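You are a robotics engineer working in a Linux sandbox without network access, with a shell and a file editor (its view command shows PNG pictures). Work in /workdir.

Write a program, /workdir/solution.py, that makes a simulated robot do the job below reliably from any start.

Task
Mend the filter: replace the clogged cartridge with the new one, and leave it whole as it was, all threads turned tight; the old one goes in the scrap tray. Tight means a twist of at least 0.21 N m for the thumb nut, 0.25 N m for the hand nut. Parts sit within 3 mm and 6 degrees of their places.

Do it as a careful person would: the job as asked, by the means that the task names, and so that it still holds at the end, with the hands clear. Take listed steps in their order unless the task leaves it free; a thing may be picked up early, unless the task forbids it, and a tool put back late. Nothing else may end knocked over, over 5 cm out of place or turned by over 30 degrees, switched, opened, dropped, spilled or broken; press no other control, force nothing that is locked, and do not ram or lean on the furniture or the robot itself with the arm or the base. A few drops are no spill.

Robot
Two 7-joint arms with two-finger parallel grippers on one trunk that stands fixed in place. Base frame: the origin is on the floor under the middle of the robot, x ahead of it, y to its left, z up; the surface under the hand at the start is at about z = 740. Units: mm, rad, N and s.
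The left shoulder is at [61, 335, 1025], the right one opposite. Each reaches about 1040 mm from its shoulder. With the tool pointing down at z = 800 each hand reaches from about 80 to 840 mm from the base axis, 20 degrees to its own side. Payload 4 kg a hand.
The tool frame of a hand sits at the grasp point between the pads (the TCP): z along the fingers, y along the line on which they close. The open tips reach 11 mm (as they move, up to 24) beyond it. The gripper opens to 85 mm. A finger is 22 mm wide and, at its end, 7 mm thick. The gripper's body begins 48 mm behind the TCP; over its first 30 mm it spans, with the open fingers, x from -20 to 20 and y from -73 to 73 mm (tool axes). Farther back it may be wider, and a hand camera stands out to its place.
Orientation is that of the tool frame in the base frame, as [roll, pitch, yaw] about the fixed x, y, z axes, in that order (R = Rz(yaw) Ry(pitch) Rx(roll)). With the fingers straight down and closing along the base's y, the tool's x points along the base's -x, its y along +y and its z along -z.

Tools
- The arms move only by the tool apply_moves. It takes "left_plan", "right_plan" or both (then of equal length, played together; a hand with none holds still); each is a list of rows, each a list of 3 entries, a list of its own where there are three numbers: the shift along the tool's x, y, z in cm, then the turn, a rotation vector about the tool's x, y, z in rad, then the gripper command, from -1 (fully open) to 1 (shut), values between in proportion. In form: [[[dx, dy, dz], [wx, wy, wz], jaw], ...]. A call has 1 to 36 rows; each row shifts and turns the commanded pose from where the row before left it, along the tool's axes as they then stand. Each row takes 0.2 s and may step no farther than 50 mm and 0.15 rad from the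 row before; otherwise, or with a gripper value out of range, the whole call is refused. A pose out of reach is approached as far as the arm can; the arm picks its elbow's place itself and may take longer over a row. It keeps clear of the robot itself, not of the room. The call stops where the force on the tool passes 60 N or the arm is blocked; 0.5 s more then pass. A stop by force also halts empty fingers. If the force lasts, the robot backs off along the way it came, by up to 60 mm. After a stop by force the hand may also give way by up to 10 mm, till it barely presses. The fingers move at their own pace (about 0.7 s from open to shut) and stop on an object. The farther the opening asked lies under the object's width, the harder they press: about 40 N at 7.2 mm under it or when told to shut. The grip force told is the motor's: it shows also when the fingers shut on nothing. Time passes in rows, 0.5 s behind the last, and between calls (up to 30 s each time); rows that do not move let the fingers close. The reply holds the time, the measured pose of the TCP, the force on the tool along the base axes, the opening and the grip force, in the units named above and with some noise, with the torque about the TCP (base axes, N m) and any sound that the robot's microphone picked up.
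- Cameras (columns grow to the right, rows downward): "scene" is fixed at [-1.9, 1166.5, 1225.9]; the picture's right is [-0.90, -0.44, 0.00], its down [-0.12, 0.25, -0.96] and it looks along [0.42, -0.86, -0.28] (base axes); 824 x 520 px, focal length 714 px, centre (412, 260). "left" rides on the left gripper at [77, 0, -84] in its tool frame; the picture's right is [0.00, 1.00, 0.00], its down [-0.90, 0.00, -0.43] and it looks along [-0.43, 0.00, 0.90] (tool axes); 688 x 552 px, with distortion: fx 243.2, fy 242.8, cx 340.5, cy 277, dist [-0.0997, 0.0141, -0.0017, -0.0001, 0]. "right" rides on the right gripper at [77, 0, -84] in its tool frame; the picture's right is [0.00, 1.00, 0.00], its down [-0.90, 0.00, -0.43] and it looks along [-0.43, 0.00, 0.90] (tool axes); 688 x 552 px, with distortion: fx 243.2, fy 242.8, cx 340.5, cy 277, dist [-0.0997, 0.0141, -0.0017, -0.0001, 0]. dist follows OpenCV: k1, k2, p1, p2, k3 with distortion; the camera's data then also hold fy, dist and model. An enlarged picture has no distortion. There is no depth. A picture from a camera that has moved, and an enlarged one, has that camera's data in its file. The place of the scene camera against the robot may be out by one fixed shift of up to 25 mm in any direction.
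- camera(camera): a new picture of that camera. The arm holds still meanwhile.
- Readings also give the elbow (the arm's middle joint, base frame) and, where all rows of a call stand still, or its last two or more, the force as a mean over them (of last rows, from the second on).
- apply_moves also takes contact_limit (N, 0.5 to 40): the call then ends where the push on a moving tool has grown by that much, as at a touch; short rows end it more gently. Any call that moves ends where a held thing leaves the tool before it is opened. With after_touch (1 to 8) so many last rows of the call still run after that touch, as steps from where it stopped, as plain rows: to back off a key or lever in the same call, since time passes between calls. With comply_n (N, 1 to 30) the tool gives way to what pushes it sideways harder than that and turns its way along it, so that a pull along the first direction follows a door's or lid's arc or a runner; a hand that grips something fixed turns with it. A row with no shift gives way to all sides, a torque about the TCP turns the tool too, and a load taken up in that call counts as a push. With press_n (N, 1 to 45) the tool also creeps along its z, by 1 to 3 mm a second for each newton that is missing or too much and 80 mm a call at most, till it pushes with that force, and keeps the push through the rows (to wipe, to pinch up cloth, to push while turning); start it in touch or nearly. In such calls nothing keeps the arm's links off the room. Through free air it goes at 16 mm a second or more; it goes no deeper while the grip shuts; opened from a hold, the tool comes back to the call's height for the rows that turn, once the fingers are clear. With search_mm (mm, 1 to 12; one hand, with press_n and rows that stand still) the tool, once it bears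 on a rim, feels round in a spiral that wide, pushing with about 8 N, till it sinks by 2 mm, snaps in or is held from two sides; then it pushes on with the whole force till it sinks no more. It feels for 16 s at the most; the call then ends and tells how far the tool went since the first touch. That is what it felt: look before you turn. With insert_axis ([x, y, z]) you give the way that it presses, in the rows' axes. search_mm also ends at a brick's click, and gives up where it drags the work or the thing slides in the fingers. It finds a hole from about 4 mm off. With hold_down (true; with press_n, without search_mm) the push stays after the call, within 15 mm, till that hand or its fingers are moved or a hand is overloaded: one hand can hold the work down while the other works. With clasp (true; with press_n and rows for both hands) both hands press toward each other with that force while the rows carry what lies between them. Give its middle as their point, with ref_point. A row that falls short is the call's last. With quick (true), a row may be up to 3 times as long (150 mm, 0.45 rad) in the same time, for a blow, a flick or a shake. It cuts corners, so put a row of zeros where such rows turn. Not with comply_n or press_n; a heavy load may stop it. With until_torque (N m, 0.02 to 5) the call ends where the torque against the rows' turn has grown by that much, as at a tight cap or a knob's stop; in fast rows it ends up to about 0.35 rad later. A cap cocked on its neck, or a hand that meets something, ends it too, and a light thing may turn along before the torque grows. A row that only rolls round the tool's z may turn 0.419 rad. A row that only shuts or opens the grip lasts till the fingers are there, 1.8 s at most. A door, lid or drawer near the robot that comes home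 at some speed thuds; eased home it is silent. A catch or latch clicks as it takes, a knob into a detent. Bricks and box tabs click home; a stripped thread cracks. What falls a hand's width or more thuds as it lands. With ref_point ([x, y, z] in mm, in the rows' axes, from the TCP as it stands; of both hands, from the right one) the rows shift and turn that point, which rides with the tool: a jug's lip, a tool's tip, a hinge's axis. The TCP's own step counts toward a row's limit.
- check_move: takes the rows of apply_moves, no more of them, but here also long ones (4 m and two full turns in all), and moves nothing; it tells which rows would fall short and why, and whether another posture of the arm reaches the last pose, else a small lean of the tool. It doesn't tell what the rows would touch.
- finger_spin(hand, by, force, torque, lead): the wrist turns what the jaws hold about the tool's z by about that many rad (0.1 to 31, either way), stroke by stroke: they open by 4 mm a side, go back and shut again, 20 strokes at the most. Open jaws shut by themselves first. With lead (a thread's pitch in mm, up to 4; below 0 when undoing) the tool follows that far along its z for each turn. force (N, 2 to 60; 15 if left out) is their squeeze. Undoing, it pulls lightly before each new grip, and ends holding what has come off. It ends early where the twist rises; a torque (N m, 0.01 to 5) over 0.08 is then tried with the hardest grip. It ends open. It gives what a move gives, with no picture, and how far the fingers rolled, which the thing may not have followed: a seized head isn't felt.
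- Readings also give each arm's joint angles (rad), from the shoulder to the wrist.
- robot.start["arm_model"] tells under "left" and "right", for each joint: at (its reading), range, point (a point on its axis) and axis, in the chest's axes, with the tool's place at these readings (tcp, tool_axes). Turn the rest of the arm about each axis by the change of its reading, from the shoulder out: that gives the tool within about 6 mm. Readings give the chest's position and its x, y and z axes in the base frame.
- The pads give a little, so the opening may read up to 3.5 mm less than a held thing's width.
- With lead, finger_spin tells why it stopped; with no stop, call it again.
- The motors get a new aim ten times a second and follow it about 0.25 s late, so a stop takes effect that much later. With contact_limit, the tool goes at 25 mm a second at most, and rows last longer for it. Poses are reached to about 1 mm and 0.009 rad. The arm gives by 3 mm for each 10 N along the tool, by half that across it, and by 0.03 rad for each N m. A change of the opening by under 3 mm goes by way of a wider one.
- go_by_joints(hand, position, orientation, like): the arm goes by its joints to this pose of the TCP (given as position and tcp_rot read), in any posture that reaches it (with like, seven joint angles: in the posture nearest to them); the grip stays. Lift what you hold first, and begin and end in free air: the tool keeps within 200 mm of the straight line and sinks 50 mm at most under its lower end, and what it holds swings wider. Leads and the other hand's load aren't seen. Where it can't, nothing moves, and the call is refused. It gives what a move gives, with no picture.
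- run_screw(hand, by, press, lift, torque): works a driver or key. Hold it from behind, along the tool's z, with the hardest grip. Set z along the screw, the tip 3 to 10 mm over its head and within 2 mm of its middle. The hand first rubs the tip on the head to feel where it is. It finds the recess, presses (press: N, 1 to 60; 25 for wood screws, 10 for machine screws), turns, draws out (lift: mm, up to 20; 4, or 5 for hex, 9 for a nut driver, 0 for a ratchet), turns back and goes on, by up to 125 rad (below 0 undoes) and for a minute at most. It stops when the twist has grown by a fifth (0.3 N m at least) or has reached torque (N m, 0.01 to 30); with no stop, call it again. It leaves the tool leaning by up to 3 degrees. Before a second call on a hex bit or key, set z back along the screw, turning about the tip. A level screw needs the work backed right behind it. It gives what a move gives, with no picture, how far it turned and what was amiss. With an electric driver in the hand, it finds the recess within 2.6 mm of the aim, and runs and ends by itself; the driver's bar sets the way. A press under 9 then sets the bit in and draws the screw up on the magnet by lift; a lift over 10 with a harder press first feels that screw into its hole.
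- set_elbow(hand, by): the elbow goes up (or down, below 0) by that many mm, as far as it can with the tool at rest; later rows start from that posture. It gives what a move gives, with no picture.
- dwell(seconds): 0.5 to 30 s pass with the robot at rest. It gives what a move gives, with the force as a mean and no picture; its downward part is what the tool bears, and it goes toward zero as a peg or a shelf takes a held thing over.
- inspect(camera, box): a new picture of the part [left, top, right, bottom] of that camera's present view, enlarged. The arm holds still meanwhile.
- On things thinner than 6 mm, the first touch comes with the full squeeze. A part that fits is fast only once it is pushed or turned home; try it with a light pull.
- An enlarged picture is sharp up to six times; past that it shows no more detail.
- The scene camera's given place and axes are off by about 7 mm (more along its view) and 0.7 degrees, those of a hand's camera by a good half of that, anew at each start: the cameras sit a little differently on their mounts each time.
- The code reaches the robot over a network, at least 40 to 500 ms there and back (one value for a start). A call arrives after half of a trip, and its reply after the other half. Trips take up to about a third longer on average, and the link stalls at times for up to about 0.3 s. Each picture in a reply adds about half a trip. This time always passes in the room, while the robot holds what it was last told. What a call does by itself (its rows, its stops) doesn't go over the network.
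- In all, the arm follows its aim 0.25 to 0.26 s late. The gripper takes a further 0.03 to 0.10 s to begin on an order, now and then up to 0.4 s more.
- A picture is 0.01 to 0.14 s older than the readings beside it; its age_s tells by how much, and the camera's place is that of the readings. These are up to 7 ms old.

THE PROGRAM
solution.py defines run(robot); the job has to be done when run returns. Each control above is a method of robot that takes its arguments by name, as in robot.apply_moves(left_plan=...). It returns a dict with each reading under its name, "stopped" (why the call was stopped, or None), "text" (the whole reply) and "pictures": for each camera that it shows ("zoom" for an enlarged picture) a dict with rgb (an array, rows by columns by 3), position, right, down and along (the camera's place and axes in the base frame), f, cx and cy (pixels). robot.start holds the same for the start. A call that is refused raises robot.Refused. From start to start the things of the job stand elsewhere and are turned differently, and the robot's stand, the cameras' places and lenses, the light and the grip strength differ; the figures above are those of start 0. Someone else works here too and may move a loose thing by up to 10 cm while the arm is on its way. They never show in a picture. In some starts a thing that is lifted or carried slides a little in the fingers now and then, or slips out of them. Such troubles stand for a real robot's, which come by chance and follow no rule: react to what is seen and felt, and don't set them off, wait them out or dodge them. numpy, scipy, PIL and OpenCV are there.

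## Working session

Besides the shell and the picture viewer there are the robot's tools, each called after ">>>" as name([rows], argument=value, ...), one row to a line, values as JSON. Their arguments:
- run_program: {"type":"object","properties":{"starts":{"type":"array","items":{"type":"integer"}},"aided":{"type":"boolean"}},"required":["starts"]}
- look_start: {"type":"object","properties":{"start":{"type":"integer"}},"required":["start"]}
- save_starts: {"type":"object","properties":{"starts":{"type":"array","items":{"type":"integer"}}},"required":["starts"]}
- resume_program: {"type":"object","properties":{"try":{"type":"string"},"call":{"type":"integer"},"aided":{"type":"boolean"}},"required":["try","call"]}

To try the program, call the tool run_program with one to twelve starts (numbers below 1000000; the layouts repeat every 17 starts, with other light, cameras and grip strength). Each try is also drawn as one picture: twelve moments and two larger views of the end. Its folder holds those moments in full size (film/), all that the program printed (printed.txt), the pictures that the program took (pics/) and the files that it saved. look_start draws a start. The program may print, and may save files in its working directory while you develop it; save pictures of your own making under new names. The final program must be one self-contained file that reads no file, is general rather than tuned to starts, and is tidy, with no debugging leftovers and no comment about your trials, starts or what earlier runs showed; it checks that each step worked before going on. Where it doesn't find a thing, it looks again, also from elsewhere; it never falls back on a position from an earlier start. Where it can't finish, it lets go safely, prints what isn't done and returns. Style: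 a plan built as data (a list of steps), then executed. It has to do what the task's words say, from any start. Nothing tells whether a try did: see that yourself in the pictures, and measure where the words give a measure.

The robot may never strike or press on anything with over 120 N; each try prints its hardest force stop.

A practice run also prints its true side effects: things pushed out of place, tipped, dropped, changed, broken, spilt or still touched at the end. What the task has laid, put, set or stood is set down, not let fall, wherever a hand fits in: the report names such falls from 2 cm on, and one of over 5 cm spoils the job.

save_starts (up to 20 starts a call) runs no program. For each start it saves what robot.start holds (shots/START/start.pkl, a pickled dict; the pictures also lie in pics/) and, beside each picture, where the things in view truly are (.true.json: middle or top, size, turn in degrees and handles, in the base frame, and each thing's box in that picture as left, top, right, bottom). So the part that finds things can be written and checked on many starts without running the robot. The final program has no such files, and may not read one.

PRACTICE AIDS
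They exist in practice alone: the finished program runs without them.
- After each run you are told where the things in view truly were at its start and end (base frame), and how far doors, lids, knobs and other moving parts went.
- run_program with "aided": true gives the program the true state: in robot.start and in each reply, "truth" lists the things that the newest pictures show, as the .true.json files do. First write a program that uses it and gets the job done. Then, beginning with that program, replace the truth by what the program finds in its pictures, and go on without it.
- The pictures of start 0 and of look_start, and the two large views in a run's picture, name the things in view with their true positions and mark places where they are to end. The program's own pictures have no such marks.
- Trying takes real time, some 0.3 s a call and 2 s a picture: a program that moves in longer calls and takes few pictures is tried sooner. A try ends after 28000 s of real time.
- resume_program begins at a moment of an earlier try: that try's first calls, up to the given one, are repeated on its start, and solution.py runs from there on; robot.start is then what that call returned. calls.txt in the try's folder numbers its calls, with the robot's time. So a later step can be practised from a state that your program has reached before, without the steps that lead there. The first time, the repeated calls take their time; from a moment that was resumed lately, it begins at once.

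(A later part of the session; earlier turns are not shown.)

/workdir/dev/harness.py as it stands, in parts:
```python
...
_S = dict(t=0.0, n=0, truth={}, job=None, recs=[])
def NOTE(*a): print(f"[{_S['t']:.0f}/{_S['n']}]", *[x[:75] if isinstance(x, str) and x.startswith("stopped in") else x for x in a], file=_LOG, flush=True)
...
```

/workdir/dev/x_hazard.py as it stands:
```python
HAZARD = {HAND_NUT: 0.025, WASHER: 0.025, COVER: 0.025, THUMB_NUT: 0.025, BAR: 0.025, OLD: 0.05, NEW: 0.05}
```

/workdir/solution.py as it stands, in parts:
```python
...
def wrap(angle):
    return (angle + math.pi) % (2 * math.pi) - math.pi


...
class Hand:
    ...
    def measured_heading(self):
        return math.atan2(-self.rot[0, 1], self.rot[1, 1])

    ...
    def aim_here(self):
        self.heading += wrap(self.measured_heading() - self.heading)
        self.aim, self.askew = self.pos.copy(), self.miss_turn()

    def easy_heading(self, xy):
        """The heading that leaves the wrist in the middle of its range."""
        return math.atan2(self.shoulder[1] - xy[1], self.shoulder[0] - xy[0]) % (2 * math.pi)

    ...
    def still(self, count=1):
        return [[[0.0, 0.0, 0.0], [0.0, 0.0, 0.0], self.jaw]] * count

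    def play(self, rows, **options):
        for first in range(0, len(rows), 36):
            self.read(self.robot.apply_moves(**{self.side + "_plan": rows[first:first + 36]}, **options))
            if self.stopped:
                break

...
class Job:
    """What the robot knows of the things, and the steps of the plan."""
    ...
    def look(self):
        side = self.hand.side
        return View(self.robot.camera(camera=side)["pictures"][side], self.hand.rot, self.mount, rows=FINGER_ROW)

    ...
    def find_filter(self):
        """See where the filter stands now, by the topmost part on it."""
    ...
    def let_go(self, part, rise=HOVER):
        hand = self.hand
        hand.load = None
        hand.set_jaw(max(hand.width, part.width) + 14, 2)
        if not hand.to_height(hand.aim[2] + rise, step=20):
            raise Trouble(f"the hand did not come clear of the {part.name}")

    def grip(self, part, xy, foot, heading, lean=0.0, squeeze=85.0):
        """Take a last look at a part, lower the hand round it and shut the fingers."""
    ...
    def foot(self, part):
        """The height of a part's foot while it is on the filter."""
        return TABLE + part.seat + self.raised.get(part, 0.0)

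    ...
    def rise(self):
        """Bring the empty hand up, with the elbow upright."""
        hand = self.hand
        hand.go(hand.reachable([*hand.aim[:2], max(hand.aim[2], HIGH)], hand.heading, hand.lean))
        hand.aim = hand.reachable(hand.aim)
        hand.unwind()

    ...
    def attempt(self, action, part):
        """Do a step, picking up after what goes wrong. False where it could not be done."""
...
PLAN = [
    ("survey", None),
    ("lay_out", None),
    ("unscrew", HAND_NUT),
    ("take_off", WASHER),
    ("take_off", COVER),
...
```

View /workdir/runs/024_start108/film.png

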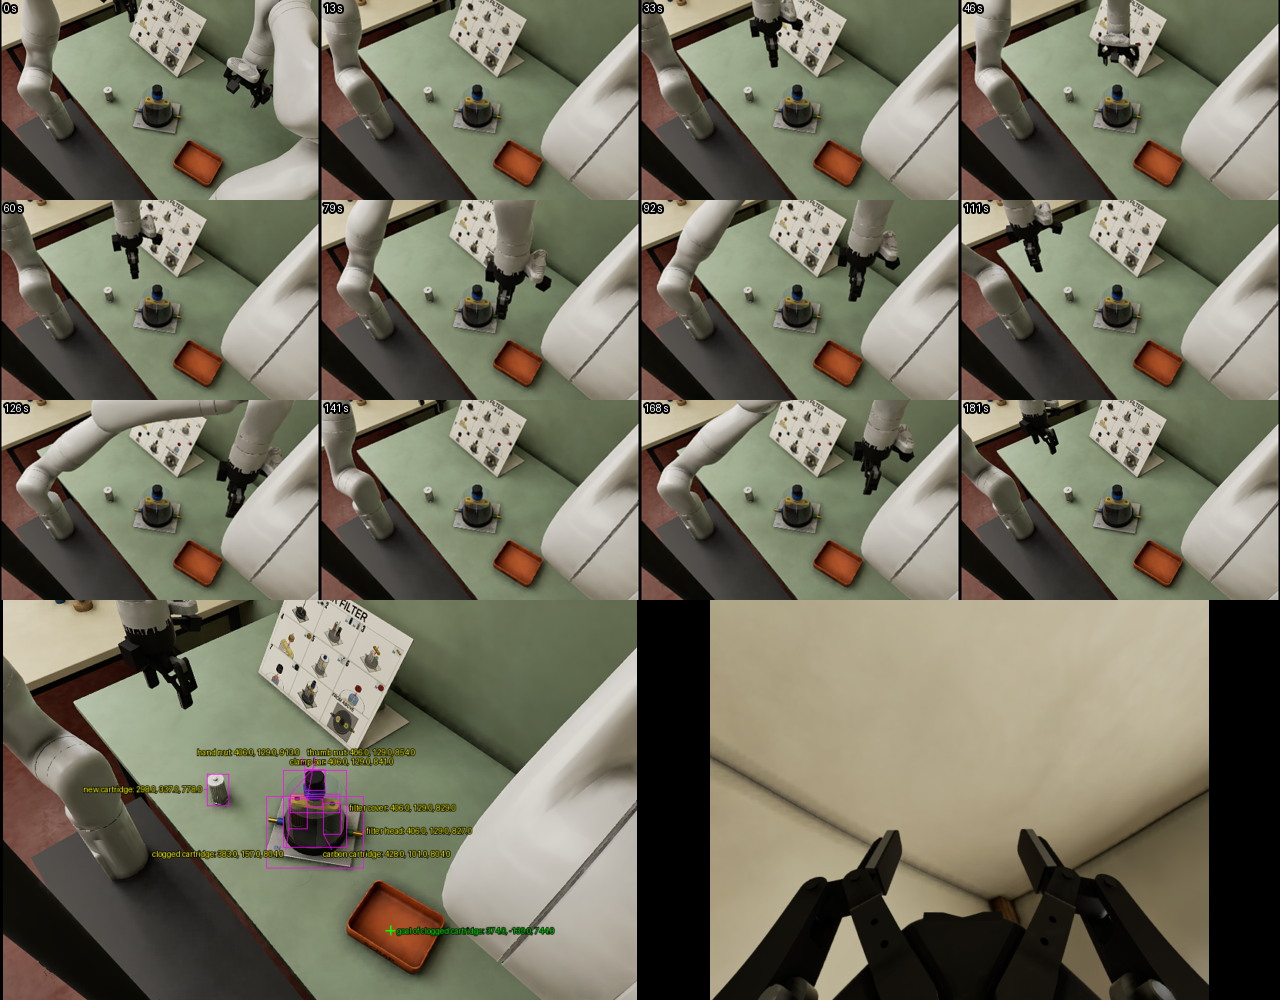

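```bash
cd /workdir && cat > dev/x_probe.py <<'E'

def _probe(job, part, label, way=-1):
    h = job.hand; job.rise(); job.find_filter(); easy = h.easy_heading(job.axis)
    job.grip(part, job.axis, job.foot(part), easy); h.play(h.still(3)); h.load = None
    h0, out = h.measured_heading(), []
    y0 = _S["truth"].get(part.name)[2]
    for k in range(12):
        h.play([[[0, 0, 0], [0, 0, -way * 0.0125], h.jaw]] * 2 + h.still(1))
        out.append((round(wrap(h.measured_heading() - h0), 3), h.twist))
        if abs(h.twist) > 0.48: break
    job.let_go(part); h.aim_here(); job.look()
    NOTE("PROBE", label, part.name, out, "yaw", y0, [t["yaw"] for t in _S["recs"][-1]["truth"] if t["name"] == part.name])
def _run(robot):
    job = Job(robot)
    for action, part in PLAN:
        if action == "unscrew": _probe(job, part, "as found")
        if not job.attempt(action, part): return
        if action == "screw_on": _probe(job, part, "as left")
E
cat src/*.py dev/harness.py dev/x_probe.py > solution.py
```

```text
(no output)
```

>>> run_program(starts=[112,115], aided=true)

```text
start 112: the program ran to its end; ended at 92 s after 73 calls; force stops 0; side effects: none; picture: runs/025_start112/film.png
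truly, at the start (base frame, mm): filter head middle [440.0, 91.0, 827.0], turned -115.0 degrees; new cartridge middle [366.0, 283.0, 778.0], turned -59.0 degrees; carbon cartridge middle [425.0, 58.0, 804.0], turned -115.0 degrees; clamp bar middle [440.0, 91.0, 841.0], turned -115.0 degrees; filter cover middle [440.0, 91.0, 829.0], turned -115.0 degrees; sealing washer middle [440.0, 91.0, 898.0], turned -115.0 degrees; thumb nut middle [440.0, 91.0, 854.0], turned -115.0 degrees; hand nut middle [440.0, 91.0, 913.0], turned -115.0 degrees; clogged cartridge middle [455.0, 124.0, 804.0], turned -115.0 degrees; scrap top [517.0, -169.0, 744.0], turned -81.0 degrees; scrap tray middle [517.0, -169.0, 757.0], turned -81.0 degrees
truly, at the end (base frame, mm): filter head middle [440.0, 91.0, 827.0], turned -115.0 degrees; new cartridge middle [366.0, 283.0, 778.0], turned -59.0 degrees; carbon cartridge middle [425.0, 58.0, 804.0], turned -115.0 degrees; clamp bar middle [440.0, 91.0, 841.0], turned -115.0 degrees; filter cover middle [440.0, 91.0, 829.0], turned -115.0 degrees; sealing washer middle [440.0, 91.0, 898.0], turned -115.0 degrees; thumb nut middle [440.0, 91.0, 854.0], turned -115.0 degrees; hand nut middle [440.0, 91.0, 913.0], turned -131.0 degrees; clogged cartridge middle [455.0, 124.0, 804.0], turned -115.0 degrees; scrap top [517.0, -169.0, 744.0], turned -81.0 degrees; scrap tray middle [517.0, -169.0, 757.0], turned -81.0 degrees
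 if action == "unscrew": _probe(job, part, "as found")
                            ~~~~~~^^^^^^^^^^^^^^^^^^^^^^^
  File "solution.py", line 1762, in _probe
    job.let_go(part); h.aim_here(); job.look()
    ~~~~~~~~~~^^^^^^
  File "solution.py", line 1069, in let_go
    raise Trouble(f"the hand did not come clear of the {part.name}")
<run_path>.Trouble: the hand did not come clear of the hand nut

start 115: the program ran to its end; ended at 111 s after 80 calls; force stops 0; side effects: none; picture: runs/025_start115/film.png
truly, at the start (base frame, mm): filter head middle [498.0, 30.0, 827.0], turned -64.0 degrees; new cartridge middle [464.0, 272.0, 778.0], turned 20.0 degrees; carbon cartridge middle [514.0, -2.0, 804.0], turned -64.0 degrees; clamp bar middle [498.0, 30.0, 841.0], turned -64.0 degrees; filter cover middle [498.0, 30.0, 829.0], turned -64.0 degrees; sealing washer middle [498.0, 30.0, 898.0], turned -64.0 degrees; thumb nut middle [498.0, 30.0, 854.0], turned -64.0 degrees; hand nut middle [498.0, 30.0, 913.0], turned -64.0 degrees; clogged cartridge middle [482.0, 62.0, 804.0], turned -64.0 degrees; scrap top [510.0, -230.0, 744.0], turned -108.0 degrees; scrap tray middle [510.0, -230.0, 757.0], turned -108.0 degrees; filter leaflet middle [820.0, 294.0, 873.0], turned -97.0 degrees
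truly, at the end (base frame, mm): filter head middle [498.0, 30.0, 827.0], turned -64.0 degrees; new cartridge middle [464.0, 272.0, 778.0], turned 20.0 degrees; carbon cartridge middle [514.0, -2.0, 804.0], turned -64.0 degrees; clamp bar middle [498.0, 30.0, 841.0], turned -64.0 degrees; filter cover middle [498.0, 30.0, 829.0], turned -64.0 degrees; sealing washer middle [498.0, 30.0, 898.0], turned -64.0 degrees; thumb nut middle [498.0, 30.0, 854.0], turned -64.0 degrees; hand nut middle [498.0, 30.0, 913.0], turned -80.0 degrees; clogged cartridge middle [482.0, 62.0, 804.0], turned -64.0 degrees; scrap top [510.0, -230.0, 744.0], turned -108.0 degrees; scrap tray middle [510.0, -230.0, 757.0], turned -108.0 degrees; filter leaflet middle [820.0, 294.0, 873.0], turned -97.0 degrees
 if action == "unscrew": _probe(job, part, "as found")
                            ~~~~~~^^^^^^^^^^^^^^^^^^^^^^^
  File "solution.py", line 1762, in _probe
    job.let_go(part); h.aim_here(); job.look()
    ~~~~~~~~~~^^^^^^
  File "solution.py", line 1069, in let_go
    raise Trouble(f"the hand did not come clear of the {part.name}")
<run_path>.Trouble: the hand did not come clear of the hand nut
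```

```bash
cd /workdir && sed -i 's/    job.let_go(part); h.aim_here(); job.look()/    h.aim_here(); job.let_go(part); job.look()/' dev/x_probe.py && cat src/*.py dev/harness.py dev/x_probe.py > solution.py
```

```text
(no output)
```

>>> run_program(starts=[112,115], aided=true)

```text
start 112: the program ran to its end; ended at 1298 s after 731 calls; force stops 0; side effects: none; picture: runs/026_start112/film.png
truly, at the start (base frame, mm): filter head middle [440.0, 91.0, 827.0], turned -115.0 degrees; new cartridge middle [366.0, 283.0, 778.0], turned -59.0 degrees; carbon cartridge middle [425.0, 58.0, 804.0], turned -115.0 degrees; clamp bar middle [440.0, 91.0, 841.0], turned -115.0 degrees; filter cover middle [440.0, 91.0, 829.0], turned -115.0 degrees; sealing washer middle [440.0, 91.0, 898.0], turned -115.0 degrees; thumb nut middle [440.0, 91.0, 854.0], turned -115.0 degrees; hand nut middle [440.0, 91.0, 913.0], turned -115.0 degrees; clogged cartridge middle [455.0, 124.0, 804.0], turned -115.0 degrees; scrap top [517.0, -169.0, 744.0], turned -81.0 degrees; scrap tray middle [517.0, -169.0, 757.0], turned -81.0 degrees
truly, at the end (base frame, mm): filter head middle [440.0, 91.0, 827.0], turned -115.0 degrees; new cartridge middle [456.0, 123.0, 804.0], turned -64.0 degrees; carbon cartridge middle [425.0, 58.0, 804.0], turned -115.0 degrees; clamp bar middle [440.0, 91.0, 841.0], turned -115.0 degrees; filter cover middle [440.0, 92.0, 829.0], turned -115.0 degrees; sealing washer middle [440.0, 92.0, 898.0], turned -116.0 degrees; thumb nut middle [440.0, 91.0, 854.0], turned -135.0 degrees; hand nut middle [440.0, 91.0, 913.0], turned -30.0 degrees; clogged cartridge middle [521.0, -170.0, 782.0], turned -115.0 degrees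; scrap top [518.0, -169.0, 744.0], turned -81.0 degrees

start 115: the program ran to its end; ended at 1426 s after 782 calls; force stops 0; side effects: none; picture: runs/026_start115/film.png
truly, at the start (base frame, mm): filter head middle [498.0, 30.0, 827.0], turned -64.0 degrees; new cartridge middle [464.0, 272.0, 778.0], turned 20.0 degrees; carbon cartridge middle [514.0, -2.0, 804.0], turned -64.0 degrees; clamp bar middle [498.0, 30.0, 841.0], turned -64.0 degrees; filter cover middle [498.0, 30.0, 829.0], turned -64.0 degrees; sealing washer middle [498.0, 30.0, 898.0], turned -64.0 degrees; thumb nut middle [498.0, 30.0, 854.0], turned -64.0 degrees; hand nut middle [498.0, 30.0, 913.0], turned -64.0 degrees; clogged cartridge middle [482.0, 62.0, 804.0], turned -64.0 degrees; scrap top [510.0, -230.0, 744.0], turned -108.0 degrees; scrap tray middle [510.0, -230.0, 757.0], turned -108.0 degrees; filter leaflet middle [820.0, 294.0, 873.0], turned -97.0 degrees
truly, at the end (base frame, mm): filter head middle [498.0, 30.0, 827.0], turned -64.0 degrees; new cartridge middle [483.0, 62.0, 804.0], turned 23.0 degrees; carbon cartridge middle [514.0, -2.0, 804.0], turned -64.0 degrees; clamp bar middle [499.0, 30.0, 841.0], turned -65.0 degrees; filter cover middle [498.0, 29.0, 829.0], turned -63.0 degrees; sealing washer middle [498.0, 29.0, 898.0], turned -63.0 degrees; thumb nut middle [498.0, 30.0, 854.0], turned 14.0 degrees; hand nut middle [498.0, 30.0, 913.0], turned 19.0 degrees; clogged cartridge middle [494.0, -207.0, 782.0], turned -64.0 degrees; scrap top [510.0, -230.0, 744.0], turned -108.0 degrees
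```

```bash
cd /workdir; grep -h -E "PROBE|TROUBLE|tighten" runs/026_*/log.txt | cut -c1-420
```

```text
[92/72] PROBE as found hand nut [(-0.024, 0.12), (-0.048, 0.2), (-0.072, 0.13), (-0.093, 0.2), (-0.121, 0.17), (-0.143, 0.24), (-0.173, 0.15), (-0.194, 0.27), (-0.22, 0.27), (-0.245, 0.33), (-0.265, 0.35), (-0.293, 0.31)] yaw -115.0 [-131.0]
[393/238] PROBE as found thumb nut [(-0.018, 0.09), (-0.049, 0.08), (-0.069, 0.11), (-0.095, 0.07), (-0.121, 0.12), (-0.145, 0.16), (-0.168, 0.16), (-0.194, 0.12), (-0.217, 0.16), (-0.243, 0.21), (-0.268, 0.12), (-0.294, 0.25)] yaw -115.0 [-132.0]
[956/524] tighten xes: [[1.0, 0.0, 0.0], [0.0, 1.0, 0.0], [0.0, 0.0, 1.0]] | fingers rolled: 0.506 | strokes: 2 | stopped: the twist at the wrist rose to the torque asked for -0.7350414990736023
[991/557] PROBE as left thumb nut [(-0.022, 0.24), (-0.042, 0.21), (-0.076, 0.18), (-0.103, 0.12), (-0.13, 0.05), (-0.156, 0.03), (-0.175, 0.15), (-0.194, 0.22), (-0.22, 0.35), (-0.241, 0.4), (-0.264, 0.54)] yaw -134.0 [-135.0]
[1258/693] tighten xes: [[1.0, 0.0, 0.0], [0.0, 1.0, 0.0], [0.0, 0.0, 1.0]] | fingers rolled: 0.192 | strokes: 2 | stopped: the twist at the wrist rose to the torque asked for -0.4272819618529988
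[1283/718] PROBE as left hand nut [(-0.016, 0.37), (-0.037, 0.24), (-0.068, 0.57)] yaw -27.0 [-30.0]
[114/79] PROBE as found hand nut [(-0.027, 0.15), (-0.055, 0.15), (-0.077, 0.18), (-0.1, 0.18), (-0.123, 0.16), (-0.147, 0.17), (-0.177, 0.27), (-0.205, 0.21), (-0.224, 0.27), (-0.253, 0.12), (-0.278, 0.25), (-0.295, 0.02)] yaw -64.0 [-81.0]
[442/258] PROBE as found thumb nut [(-0.026, 0.09), (-0.054, 0.14), (-0.077, 0.13), (-0.103, 0.14), (-0.128, 0.15), (-0.15, 0.18), (-0.175, 0.14), (-0.195, 0.13), (-0.229, 0.18), (-0.248, 0.11), (-0.27, 0.16), (-0.301, 0.19)] yaw -64.0 [-81.0]
[1037/552] tighten xes: [[1.0, 0.0, 0.0], [0.0, 1.0, 0.0], [0.0, 0.0, 1.0]] | fingers rolled: 0.192 | strokes: 2 | stopped: the twist at the wrist rose to the torque asked for -0.4845733050558656
[1072/583] PROBE as left thumb nut [(-0.016, 0.21), (-0.042, 0.12), (-0.063, 0.27), (-0.089, 0.39), (-0.114, 0.27), (-0.137, 0.29), (-0.162, 0.31), (-0.188, 0.35), (-0.21, 0.45), (-0.239, 0.51)] yaw 27.0 [14.0]
[1374/738] tighten xes: [[1.0, 0.0, 0.0], [0.0, 1.0, 0.0], [0.0, 0.0, 1.0]] | fingers rolled: 0.192 | strokes: 2 | stopped: the twist at the wrist rose to the torque asked for -0.39669122394029754
[1409/769] PROBE as left hand nut [(-0.018, 0.44), (-0.042, 0.23), (-0.065, 0.06), (-0.091, 0.47), (-0.112, 0.53)] yaw 25.0 [19.0]
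```

```bash
cd /workdir && cat ev.py && cat src/*.py dev/harness.py dev/drops.py dev/x_hazard.py > solution.py
```

```text
import sys,glob,re
pat=sys.argv[2] if len(sys.argv)>2 else r'TROUBLE|LOST|heard|felt in|low elbow|spot taken|stopped:|Error'
for f in sorted(glob.glob(f'runs/{sys.argv[1]}*/log.txt')):
    out=[l.rstrip()[:int(sys.argv[3]) if len(sys.argv)>3 else 150] for l in open(f) if re.search(pat,l) and 'tighten' not in l.split()[1:2] or ('tighten' in pat and 'tighten' in l)]
    print('==',f.split('/')[1]); print('\n'.join(out)) if out else 0
```

>>> run_program(starts=[120,121,122,123,124,125,126,127,128,129,130,131], aided=true)

```text
start 120: the program ran to its end; ended at 2901 s after 1643 calls; force stops 0; side effects: none; picture: runs/027_start120/film.png
truly, at the start (base frame, mm): filter head middle [411.0, 195.0, 827.0], turned -40.0 degrees; new cartridge middle [466.0, 420.0, 778.0], turned 25.0 degrees; carbon cartridge middle [439.0, 172.0, 804.0], turned -40.0 degrees; clamp bar middle [411.0, 195.0, 841.0], turned -40.0 degrees; filter cover middle [411.0, 195.0, 829.0], turned -40.0 degrees; sealing washer middle [411.0, 195.0, 898.0], turned -40.0 degrees; thumb nut middle [411.0, 195.0, 854.0], turned -40.0 degrees; hand nut middle [411.0, 195.0, 913.0], turned -40.0 degrees; clogged cartridge middle [384.0, 218.0, 804.0], turned -40.0 degrees; scrap top [431.0, -91.0, 744.0], turned -88.0 degrees; scrap tray middle [431.0, -91.0, 757.0], turned -88.0 degrees; filter leaflet middle [714.0, 438.0, 873.0], turned -91.0 degrees
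truly, at the end (base frame, mm): filter head middle [411.0, 195.0, 827.0], turned -40.0 degrees; new cartridge middle [384.0, 219.0, 804.0], turned 45.0 degrees; carbon cartridge middle [439.0, 172.0, 804.0], turned -40.0 degrees; clamp bar middle [412.0, 195.0, 841.0], turned 140.0 degrees; filter cover middle [411.0, 196.0, 829.0], turned -112.0 degrees; sealing washer middle [411.0, 195.0, 898.0], turned -37.0 degrees; thumb nut middle [411.0, 195.0, 854.0], turned 84.0 degrees; hand nut middle [398.0, -1.0, 759.0], turned -153.0 degrees; clogged cartridge middle [433.0, -89.0, 782.0], turned -93.0 degrees; scrap top [431.0, -92.0, 744.0], turned -88.0 degrees
unscrew: the hand nut slipped out of the fingers
unscrew: the hand cannot get at the hand nut
unscrew: the hand cannot get at the hand nut
unscrew: the hand cannot get at the hand nut
unscrew: the hand cannot get at the hand nut
unscrew: the hand cannot get at the hand nut
take_off: the filter cover slipped out of the fingers
unscrew: the thumb nut slipped out of the fingers
take_off: the clamp bar slipped out of the fingers
scrap: the clogged cartridge slipped out of the fingers
put_on: the clamp bar slipped out of the fingers
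put_on: the filter cover slipped out of the fingers

start 121: the program ran to its end; ended at 1756 s after 1091 calls; force stops 0; side effects: none; picture: runs/027_start121/film.png
truly, at the start (base frame, mm): filter head middle [609.0, 55.0, 827.0], turned -82.0 degrees; new cartridge middle [426.0, 284.0, 778.0], turned 105.0 degrees; carbon cartridge middle [614.0, 20.0, 804.0], turned -82.0 degrees; clamp bar middle [609.0, 55.0, 841.0], turned -82.0 degrees; filter cover middle [609.0, 55.0, 829.0], turned -82.0 degrees; sealing washer middle [609.0, 55.0, 898.0], turned -82.0 degrees; thumb nut middle [609.0, 55.0, 854.0], turned -82.0 degrees; hand nut middle [609.0, 55.0, 913.0], turned -82.0 degrees; clogged cartridge middle [604.0, 91.0, 804.0], turned -82.0 degrees; scrap top [533.0, -257.0, 744.0], turned -104.0 degrees; scrap tray middle [533.0, -257.0, 757.0], turned -104.0 degrees
truly, at the end (base frame, mm): filter head middle [610.0, 56.0, 827.0], turned -82.0 degrees; new cartridge middle [605.0, 91.0, 804.0], turned 87.0 degrees; carbon cartridge middle [615.0, 20.0, 804.0], turned -82.0 degrees; clamp bar middle [610.0, 56.0, 841.0], turned 98.0 degrees; filter cover middle [609.0, 56.0, 829.0], turned -81.0 degrees; thumb nut middle [610.0, 56.0, 854.0], turned -35.0 degrees; hand nut middle [610.0, 56.0, 913.0], turned 25.0 degrees; clogged cartridge middle [525.0, -219.0, 782.0], turned 25.0 degrees; scrap top [533.0, -257.0, 744.0], turned -104.0 degrees; filter leaflet middle [775.0, 415.0, 873.0], turned -79.0 degrees
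unscrew: the hand nut slipped out of the fingers
take_off: the sealing washer slipped out of the fingers
scrap: the clogged cartridge slipped out of the fingers
put_on: the new cartridge slipped out of the fingers
put_on: the clamp bar slipped out of the fingers
put_on: the filter cover slipped out of the fingers

start 122: the program ran to its end; ended at 3582 s after 2329 calls; force stops 0; side effects: none; picture: runs/027_start122/film.png
truly, at the start (base frame, mm): filter head middle [392.0, 188.0, 827.0], turned -100.0 degrees; new cartridge middle [290.0, 35.0, 778.0], turned -161.0 degrees; carbon cartridge middle [386.0, 153.0, 804.0], turned -100.0 degrees; clamp bar middle [392.0, 188.0, 841.0], turned -100.0 degrees; filter cover middle [392.0, 188.0, 829.0], turned -100.0 degrees; sealing washer middle [392.0, 188.0, 898.0], turned -100.0 degrees; thumb nut middle [392.0, 188.0, 854.0], turned -100.0 degrees; hand nut middle [392.0, 188.0, 913.0], turned -100.0 degrees; clogged cartridge middle [398.0, 223.0, 804.0], turned -100.0 degrees; scrap top [327.0, -161.0, 744.0], turned -103.0 degrees; scrap tray middle [327.0, -161.0, 757.0], turned -103.0 degrees; filter leaflet middle [689.0, 433.0, 873.0], turned -90.0 degrees
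truly, at the end (base frame, mm): 
unscrew: the thumb nut slipped out of the fingers
take_off: the clamp bar slipped out of the fingers
take_off: the hand cannot get at the clamp bar
take_off: the clamp bar is not to be seen
take_off: gone
take_off: gone
take_off: gone
scrap: the clogged cartridge slipped out of the fingers
put_on: the new cartridge slipped out of the fingers
put_on: the new cartridge did not go on
put_on: the hand does not reach [345. 690. 836.]
put_on: the new cartridge did not go on
put_on: the new cartridge did not go on
put_on: the new cartridge slipped out of the fingers
screw_on: the thumb nut slipped out of the fingers
put_on: the filter cover slipped out of the fingers
put_on: the fingers met something over the filter cover
put_on: the hand does not reach [532. 304. 826.]
put_on: the hand does not reach [ 537.  310. 1045.]
put_on: the fingers met something over the filter cover
put_on: the hand cannot get at the filter cover
put_on: the sealing washer did not go on
put_on: the sealing washer slipped out of the fingers
put_on: the sealing washer did not go on
put_on: the hand does not reach [424.  80. 828.]
put_on: the fingers did not close on the sealing washer
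put_on: the sealing washer did not go on

start 123: the program ran to its end; ended at 2374 s after 1498 calls; force stops 0; side effects: none; picture: runs/027_start123/film.png
truly, at the start (base frame, mm): filter head middle [355.0, 171.0, 827.0], turned -55.0 degrees; new cartridge middle [232.0, 365.0, 778.0], turned 11.0 degrees; carbon cartridge middle [375.0, 142.0, 804.0], turned -55.0 degrees; clamp bar middle [355.0, 171.0, 841.0], turned -55.0 degrees; filter cover middle [355.0, 171.0, 829.0], turned -55.0 degrees; thumb nut middle [355.0, 171.0, 854.0], turned -55.0 degrees; hand nut middle [355.0, 171.0, 913.0], turned -55.0 degrees; clogged cartridge middle [334.0, 201.0, 804.0], turned -55.0 degrees; scrap top [395.0, -134.0, 744.0], turned -100.0 degrees; filter leaflet middle [683.0, 290.0, 873.0], turned -78.0 degrees; scrap tray middle [395.0, -134.0, 757.0], turned -100.0 degrees
truly, at the end (base frame, mm): filter head middle [354.0, 171.0, 827.0], turned -55.0 degrees; new cartridge middle [334.0, 200.0, 804.0], turned -22.0 degrees; carbon cartridge middle [375.0, 141.0, 804.0], turned -55.0 degrees; clamp bar middle [354.0, 171.0, 841.0], turned -55.0 degrees; filter cover middle [355.0, 170.0, 829.0], turned -45.0 degrees; sealing washer middle [401.0, 269.0, 745.0], turned -63.0 degrees; hand nut middle [354.0, 171.0, 913.0], turned 73.0 degrees; clogged cartridge middle [397.0, -135.0, 782.0], turned -124.0 degrees; scrap top [395.0, -134.0, 744.0], turned -100.0 degrees
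unscrew: the hand nut slipped out of the fingers
take_off: the clamp bar slipped out of the fingers
scrap: the clogged cartridge slipped out of the fingers
put_on: the new cartridge slipped out of the fingers
screw_on: the fingers did not close on the thumb nut
screw_on: the thumb nut slipped out of the fingers
put_on: the filter cover slipped out of the fingers
put_on: the filter cover slipped out of the fingers
put_on: the filter cover slipped out of the fingers
put_on: the sealing washer slipped out of the fingers
put_on: the hand cannot get at the sealing washer
put_on: the hand cannot get at the sealing washer
put_on: the hand cannot get at the sealing washer
put_on: the hand cannot get at the sealing washer
put_on: the hand cannot get at the sealing washer

start 124: the program ran to its end; ended at 2243 s after 1310 calls; force stops 0; side effects: none; picture: runs/027_start124/film.png
truly, at the start (base frame, mm): filter head middle [587.0, 100.0, 827.0], turned -113.0 degrees; new cartridge middle [538.0, 294.0, 778.0], turned 116.0 degrees; carbon cartridge middle [572.0, 67.0, 804.0], turned -113.0 degrees; clamp bar middle [587.0, 100.0, 841.0], turned -113.0 degrees; filter cover middle [587.0, 100.0, 829.0], turned -113.0 degrees; sealing washer middle [587.0, 100.0, 898.0], turned -113.0 degrees; thumb nut middle [587.0, 100.0, 854.0], turned -113.0 degrees; hand nut middle [587.0, 100.0, 913.0], turned -113.0 degrees; clogged cartridge middle [601.0, 133.0, 804.0], turned -113.0 degrees; scrap top [538.0, -248.0, 744.0], turned -55.0 degrees; scrap tray middle [538.0, -248.0, 757.0], turned -55.0 degrees
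truly, at the end (base frame, mm): filter head middle [587.0, 100.0, 827.0], turned -113.0 degrees; new cartridge middle [600.0, 134.0, 804.0], turned 68.0 degrees; carbon cartridge middle [572.0, 67.0, 804.0], turned -113.0 degrees; clamp bar middle [586.0, 101.0, 841.0], turned -112.0 degrees; filter cover middle [587.0, 101.0, 829.0], turned -106.0 degrees; sealing washer middle [587.0, 101.0, 898.0], turned -113.0 degrees; thumb nut middle [587.0, 100.0, 854.0], turned 5.0 degrees; hand nut middle [587.0, 100.0, 913.0], turned -122.0 degrees; clogged cartridge middle [517.0, -225.0, 782.0], turned 116.0 degrees; scrap top [538.0, -248.0, 744.0], turned -55.0 degrees
take_off: the filter cover slipped out of the fingers
unscrew: the thumb nut slipped out of the fingers
scrap: the clogged cartridge slipped out of the fingers
put_on: the new cartridge slipped out of the fingers
screw_on: the thumb nut slipped out of the fingers
put_on: the filter cover slipped out of the fingers

start 125: the program ran to its end; ended at 2314 s after 1303 calls; force stops 0; side effects: none; picture: runs/027_start125/film.png
truly, at the start (base frame, mm): filter head middle [406.0, 129.0, 827.0], turned -52.0 degrees; new cartridge middle [298.0, 337.0, 778.0], turned -105.0 degrees; carbon cartridge middle [428.0, 101.0, 804.0], turned -52.0 degrees; clamp bar middle [406.0, 129.0, 841.0], turned -52.0 degrees; filter cover middle [406.0, 129.0, 829.0], turned -52.0 degrees; sealing washer middle [406.0, 129.0, 898.0], turned -52.0 degrees; thumb nut middle [406.0, 129.0, 854.0], turned -52.0 degrees; hand nut middle [406.0, 129.0, 913.0], turned -52.0 degrees; clogged cartridge middle [383.0, 157.0, 804.0], turned -52.0 degrees; scrap top [374.0, -139.0, 744.0], turned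 -75.0 degrees; scrap tray middle [374.0, -139.0, 757.0], turned -75.0 degrees; filter leaflet middle [728.0, 445.0, 873.0], turned -92.0 degrees
truly, at the end (base frame, mm): filter head middle [406.0, 129.0, 827.0], turned -52.0 degrees; new cartridge middle [383.0, 157.0, 804.0], turned 97.0 degrees; carbon cartridge middle [428.0, 101.0, 804.0], turned -52.0 degrees; clamp bar middle [406.0, 130.0, 841.0], turned -52.0 degrees; filter cover middle [406.0, 129.0, 829.0], turned -51.0 degrees; sealing washer middle [405.0, 130.0, 898.0], turned 158.0 degrees; thumb nut middle [406.0, 129.0, 854.0], turned 51.0 degrees; hand nut middle [406.0, 129.0, 913.0], turned 8.0 degrees; clogged cartridge middle [373.0, -142.0, 782.0], turned -15.0 degrees; scrap top [374.0, -139.0, 744.0], turned -75.0 degrees
take_off: the sealing washer slipped out of the fingers
take_off: the filter cover slipped out of the fingers
take_off: the clamp bar slipped out of the fingers
scrap: the clogged cartridge slipped out of the fingers
put_on: the new cartridge slipped out of the fingers
put_on: the new cartridge has slid in the fingers
put_on: the clamp bar slipped out of the fingers
screw_on: the hand nut slipped out of the fingers

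start 126: the program ran to its end; ended at 2581 s after 1648 calls; force stops 0; side effects: none; picture: runs/027_start126/film.png
truly, at the start (base frame, mm): filter head middle [489.0, 239.0, 827.0], turned -87.0 degrees; new cartridge middle [275.0, 337.0, 778.0], turned -170.0 degrees; carbon cartridge middle [490.0, 203.0, 804.0], turned -87.0 degrees; clamp bar middle [489.0, 239.0, 841.0], turned -87.0 degrees; filter cover middle [489.0, 239.0, 829.0], turned -87.0 degrees; sealing washer middle [489.0, 239.0, 898.0], turned -87.0 degrees; thumb nut middle [489.0, 239.0, 854.0], turned -87.0 degrees; hand nut middle [489.0, 239.0, 913.0], turned -87.0 degrees; clogged cartridge middle [487.0, 275.0, 804.0], turned -87.0 degrees; scrap top [385.0, -52.0, 744.0], turned -100.0 degrees; scrap tray middle [385.0, -52.0, 757.0], turned -100.0 degrees; filter leaflet middle [628.0, 614.0, 873.0], turned -77.0 degrees
truly, at the end (base frame, mm): filter head middle [489.0, 235.0, 827.0], turned -87.0 degrees; new cartridge middle [487.0, 271.0, 804.0], turned 173.0 degrees; carbon cartridge middle [491.0, 199.0, 804.0], turned -87.0 degrees; clamp bar middle [490.0, 235.0, 841.0], turned -87.0 degrees; filter cover middle [619.0, 335.0, 802.0], turned -151.0 degrees; sealing washer middle [479.0, 399.0, 754.0], turned -134.0 degrees; thumb nut middle [489.0, 235.0, 854.0], turned -27.0 degrees; hand nut middle [489.0, 235.0, 913.0], turned -31.0 degrees; clogged cartridge middle [388.0, -51.0, 782.0], turned 26.0 degrees; scrap top [385.0, -52.0, 744.0], turned -100.0 degrees; filter leaflet middle [628.0, 615.0, 873.0], turned -77.0 degrees
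scrap: the clogged cartridge slipped out of the fingers
put_on: the filter cover slipped out of the fingers
put_on: the hand cannot get at the filter cover
put_on: the hand cannot get at the filter cover
put_on: the fingers met something over the filter cover
put_on: the hand cannot get at the filter cover
put_on: the hand cannot get at the filter cover
put_on: the sealing washer did not go on
put_on: the sealing washer did not go on
put_on: the sealing washer did not go on
put_on: the sealing washer did not go on
put_on: the sealing washer did not go on
put_on: the sealing washer slipped out of the fingers

start 127: the program ran to its end; ended at 1892 s after 1084 calls; force stops 0; side effects: none; picture: runs/027_start127/film.png
truly, at the start (base frame, mm): filter head middle [522.0, 125.0, 827.0], turned -131.0 degrees; new cartridge middle [476.0, 337.0, 778.0], turned 99.0 degrees; carbon cartridge middle [498.0, 98.0, 804.0], turned -131.0 degrees; clamp bar middle [522.0, 125.0, 841.0], turned -131.0 degrees; filter cover middle [522.0, 125.0, 829.0], turned -131.0 degrees; sealing washer middle [522.0, 125.0, 898.0], turned -131.0 degrees; thumb nut middle [522.0, 125.0, 854.0], turned -131.0 degrees; hand nut middle [522.0, 125.0, 913.0], turned -131.0 degrees; clogged cartridge middle [546.0, 152.0, 804.0], turned -131.0 degrees; scrap top [578.0, -160.0, 744.0], turned -117.0 degrees; scrap tray middle [578.0, -160.0, 757.0], turned -117.0 degrees; filter leaflet middle [783.0, 247.0, 873.0], turned -85.0 degrees
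truly, at the end (base frame, mm): filter head middle [523.0, 125.0, 827.0], turned -132.0 degrees; new cartridge middle [547.0, 153.0, 804.0], turned 119.0 degrees; carbon cartridge middle [499.0, 99.0, 804.0], turned -131.0 degrees; clamp bar middle [522.0, 125.0, 841.0], turned -131.0 degrees; filter cover middle [523.0, 125.0, 829.0], turned -133.0 degrees; sealing washer middle [523.0, 125.0, 898.0], turned 112.0 degrees; thumb nut middle [523.0, 125.0, 854.0], turned -34.0 degrees; hand nut middle [523.0, 125.0, 913.0], turned -1.0 degrees; clogged cartridge middle [568.0, -147.0, 782.0], turned -132.0 degrees; scrap top [578.0, -160.0, 744.0], turned -117.0 degrees
take_off: the sealing washer slipped out of the fingers
unscrew: the thumb nut slipped out of the fingers
put_on: the clamp bar slipped out of the fingers
put_on: the filter cover slipped out of the fingers
put_on: the sealing washer slipped out of the fingers

start 128: the program ran to its end; ended at 1349 s after 744 calls; force stops 0; side effects: none; picture: runs/027_start128/film.png
truly, at the start (base frame, mm): filter head middle [424.0, 110.0, 827.0], turned -41.0 degrees; new cartridge middle [390.0, 361.0, 778.0], turned -46.0 degrees; carbon cartridge middle [451.0, 86.0, 804.0], turned -41.0 degrees; clamp bar middle [424.0, 110.0, 841.0], turned -41.0 degrees; filter cover middle [424.0, 110.0, 829.0], turned -41.0 degrees; sealing washer middle [424.0, 110.0, 898.0], turned -41.0 degrees; thumb nut middle [424.0, 110.0, 854.0], turned -41.0 degrees; hand nut middle [424.0, 110.0, 913.0], turned -41.0 degrees; clogged cartridge middle [397.0, 134.0, 804.0], turned -41.0 degrees; scrap top [438.0, -191.0, 744.0], turned -87.0 degrees; filter leaflet middle [711.0, 372.0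, 873.0], turned -91.0 degrees; scrap tray middle [438.0, -191.0, 757.0], turned -87.0 degrees
truly, at the end (base frame, mm): filter head middle [424.0, 109.0, 827.0], turned -41.0 degrees; new cartridge middle [397.0, 133.0, 804.0], turned -20.0 degrees; carbon cartridge middle [452.0, 85.0, 804.0], turned -42.0 degrees; clamp bar middle [425.0, 109.0, 841.0], turned -42.0 degrees; filter cover middle [425.0, 109.0, 829.0], turned -18.0 degrees; sealing washer middle [424.0, 109.0, 898.0], turned -40.0 degrees; thumb nut middle [424.0, 109.0, 854.0], turned -59.0 degrees; hand nut middle [424.0, 109.0, 913.0], turned 57.0 degrees; clogged cartridge middle [440.0, -194.0, 782.0], turned -41.0 degrees; scrap top [438.0, -191.0, 744.0], turned -87.0 degrees
take_off: the filter cover slipped out of the fingers
take_off: the clamp bar slipped out of the fingers
put_on: the new cartridge slipped out of the fingers

start 129: the program ran to its end; ended at 2341 s after 1353 calls; force stops 0; side effects: none; picture: runs/027_start129/film.png
truly, at the start (base frame, mm): filter head middle [440.0, 91.0, 827.0], turned -115.0 degrees; new cartridge middle [366.0, 283.0, 778.0], turned -59.0 degrees; carbon cartridge middle [425.0, 58.0, 804.0], turned -115.0 degrees; clamp bar middle [440.0, 91.0, 841.0], turned -115.0 degrees; filter cover middle [440.0, 91.0, 829.0], turned -115.0 degrees; sealing washer middle [440.0, 91.0, 898.0], turned -115.0 degrees; thumb nut middle [440.0, 91.0, 854.0], turned -115.0 degrees; hand nut middle [440.0, 91.0, 913.0], turned -115.0 degrees; clogged cartridge middle [455.0, 124.0, 804.0], turned -115.0 degrees; scrap top [517.0, -169.0, 744.0], turned -81.0 degrees; scrap tray middle [517.0, -169.0, 757.0], turned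 -81.0 degrees; filter leaflet middle [691.0, 492.0, 873.0], turned -71.0 degrees
truly, at the end (base frame, mm): filter head middle [439.0, 91.0, 827.0], turned -114.0 degrees; new cartridge middle [454.0, 124.0, 804.0], turned -64.0 degrees; carbon cartridge middle [424.0, 59.0, 804.0], turned -114.0 degrees; clamp bar middle [439.0, 91.0, 841.0], turned -115.0 degrees; filter cover middle [440.0, 92.0, 829.0], turned -115.0 degrees; hand nut middle [439.0, 91.0, 913.0], turned -7.0 degrees; clogged cartridge middle [519.0, -172.0, 782.0], turned -87.0 degrees; scrap top [518.0, -169.0, 744.0], turned -81.0 degrees
scrap: the clogged cartridge slipped out of the fingers
put_on: the sealing washer slipped out of the fingers
screw_on: the hand nut slipped out of the fingers
screw_on: the hand nut could not be stood up

start 130: the program ran to its end; ended at 1919 s after 1131 calls; force stops 0; side effects: none; picture: runs/027_start130/film.png
truly, at the start (base frame, mm): filter head middle [396.0, 90.0, 827.0], turned -70.0 degrees; new cartridge middle [438.0, 312.0, 778.0], turned 160.0 degrees; carbon cartridge middle [408.0, 56.0, 804.0], turned -70.0 degrees; clamp bar middle [396.0, 90.0, 841.0], turned -70.0 degrees; filter cover middle [396.0, 90.0, 829.0], turned -70.0 degrees; sealing washer middle [396.0, 90.0, 898.0], turned -70.0 degrees; thumb nut middle [396.0, 90.0, 854.0], turned -70.0 degrees; hand nut middle [396.0, 90.0, 913.0], turned -70.0 degrees; clogged cartridge middle [384.0, 124.0, 804.0], turned -70.0 degrees; scrap top [448.0, -260.0, 744.0], turned -105.0 degrees; scrap tray middle [448.0, -260.0, 757.0], turned -105.0 degrees; filter leaflet middle [747.0, 307.0, 873.0], turned -87.0 degrees
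truly, at the end (base frame, mm): filter head middle [396.0, 90.0, 827.0], turned -70.0 degrees; new cartridge middle [383.0, 124.0, 804.0], turned 121.0 degrees; carbon cartridge middle [408.0, 57.0, 804.0], turned -70.0 degrees; clamp bar middle [395.0, 90.0, 841.0], turned -69.0 degrees; filter cover middle [395.0, 90.0, 829.0], turned -70.0 degrees; hand nut middle [396.0, 90.0, 913.0], turned 23.0 degrees; clogged cartridge middle [438.0, -243.0, 782.0], turned -160.0 degrees
take_off: the sealing washer slipped out of the fingers
take_off: the sealing washer slipped out of the fingers
scrap: the clogged cartridge slipped out of the fingers
put_on: the new cartridge slipped out of the fingers
put_on: the clamp bar slipped out of the fingers
screw_on: the thumb nut slipped out of the fingers
screw_on: the hand nut slipped out of the fingers

start 131: the program ran to its end; ended at 2310 s after 1217 calls; force stops 0; side effects: none; picture: runs/027_start131/film.png
truly, at the start (base frame, mm): filter head middle [382.0, 59.0, 827.0], turned -57.0 degrees; new cartridge middle [377.0, 304.0, 778.0], turned -35.0 degrees; carbon cartridge middle [402.0, 29.0, 804.0], turned -57.0 degrees; clamp bar middle [382.0, 59.0, 841.0], turned -57.0 degrees; filter cover middle [382.0, 59.0, 829.0], turned -57.0 degrees; sealing washer middle [382.0, 59.0, 898.0], turned -57.0 degrees; thumb nut middle [382.0, 59.0, 854.0], turned -57.0 degrees; hand nut middle [382.0, 59.0, 913.0], turned -57.0 degrees; clogged cartridge middle [363.0, 90.0, 804.0], turned -57.0 degrees; scrap top [353.0, -244.0, 744.0], turned -108.0 degrees; scrap tray middle [353.0, -244.0, 757.0], turned -108.0 degrees; filter leaflet middle [706.0, 376.0, 873.0], turned -88.0 degrees
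truly, at the end (base frame, mm): filter head middle [382.0, 59.0, 827.0], turned -58.0 degrees; new cartridge middle [363.0, 90.0, 804.0], turned 46.0 degrees; carbon cartridge middle [402.0, 29.0, 804.0], turned -58.0 degrees; clamp bar middle [382.0, 60.0, 841.0], turned 122.0 degrees; filter cover middle [382.0, 59.0, 829.0], turned -57.0 degrees; hand nut middle [382.0, 59.0, 913.0], turned 55.0 degrees; clogged cartridge middle [356.0, -246.0, 782.0], turned -29.0 degrees; scrap top [353.0, -244.0, 744.0], turned -108.0 degrees
take_off: the filter cover slipped out of the fingers
take_off: the clamp bar slipped out of the fingers
scrap: the clogged cartridge slipped out of the fingers
put_on: the new cartridge slipped out of the fingers
put_on: the new cartridge slipped out of the fingers
put_on: the new cartridge slipped out of the fingers
put_on: the new cartridge slipped out of the fingers
put_on: the filter cover slipped out of the fingers
```

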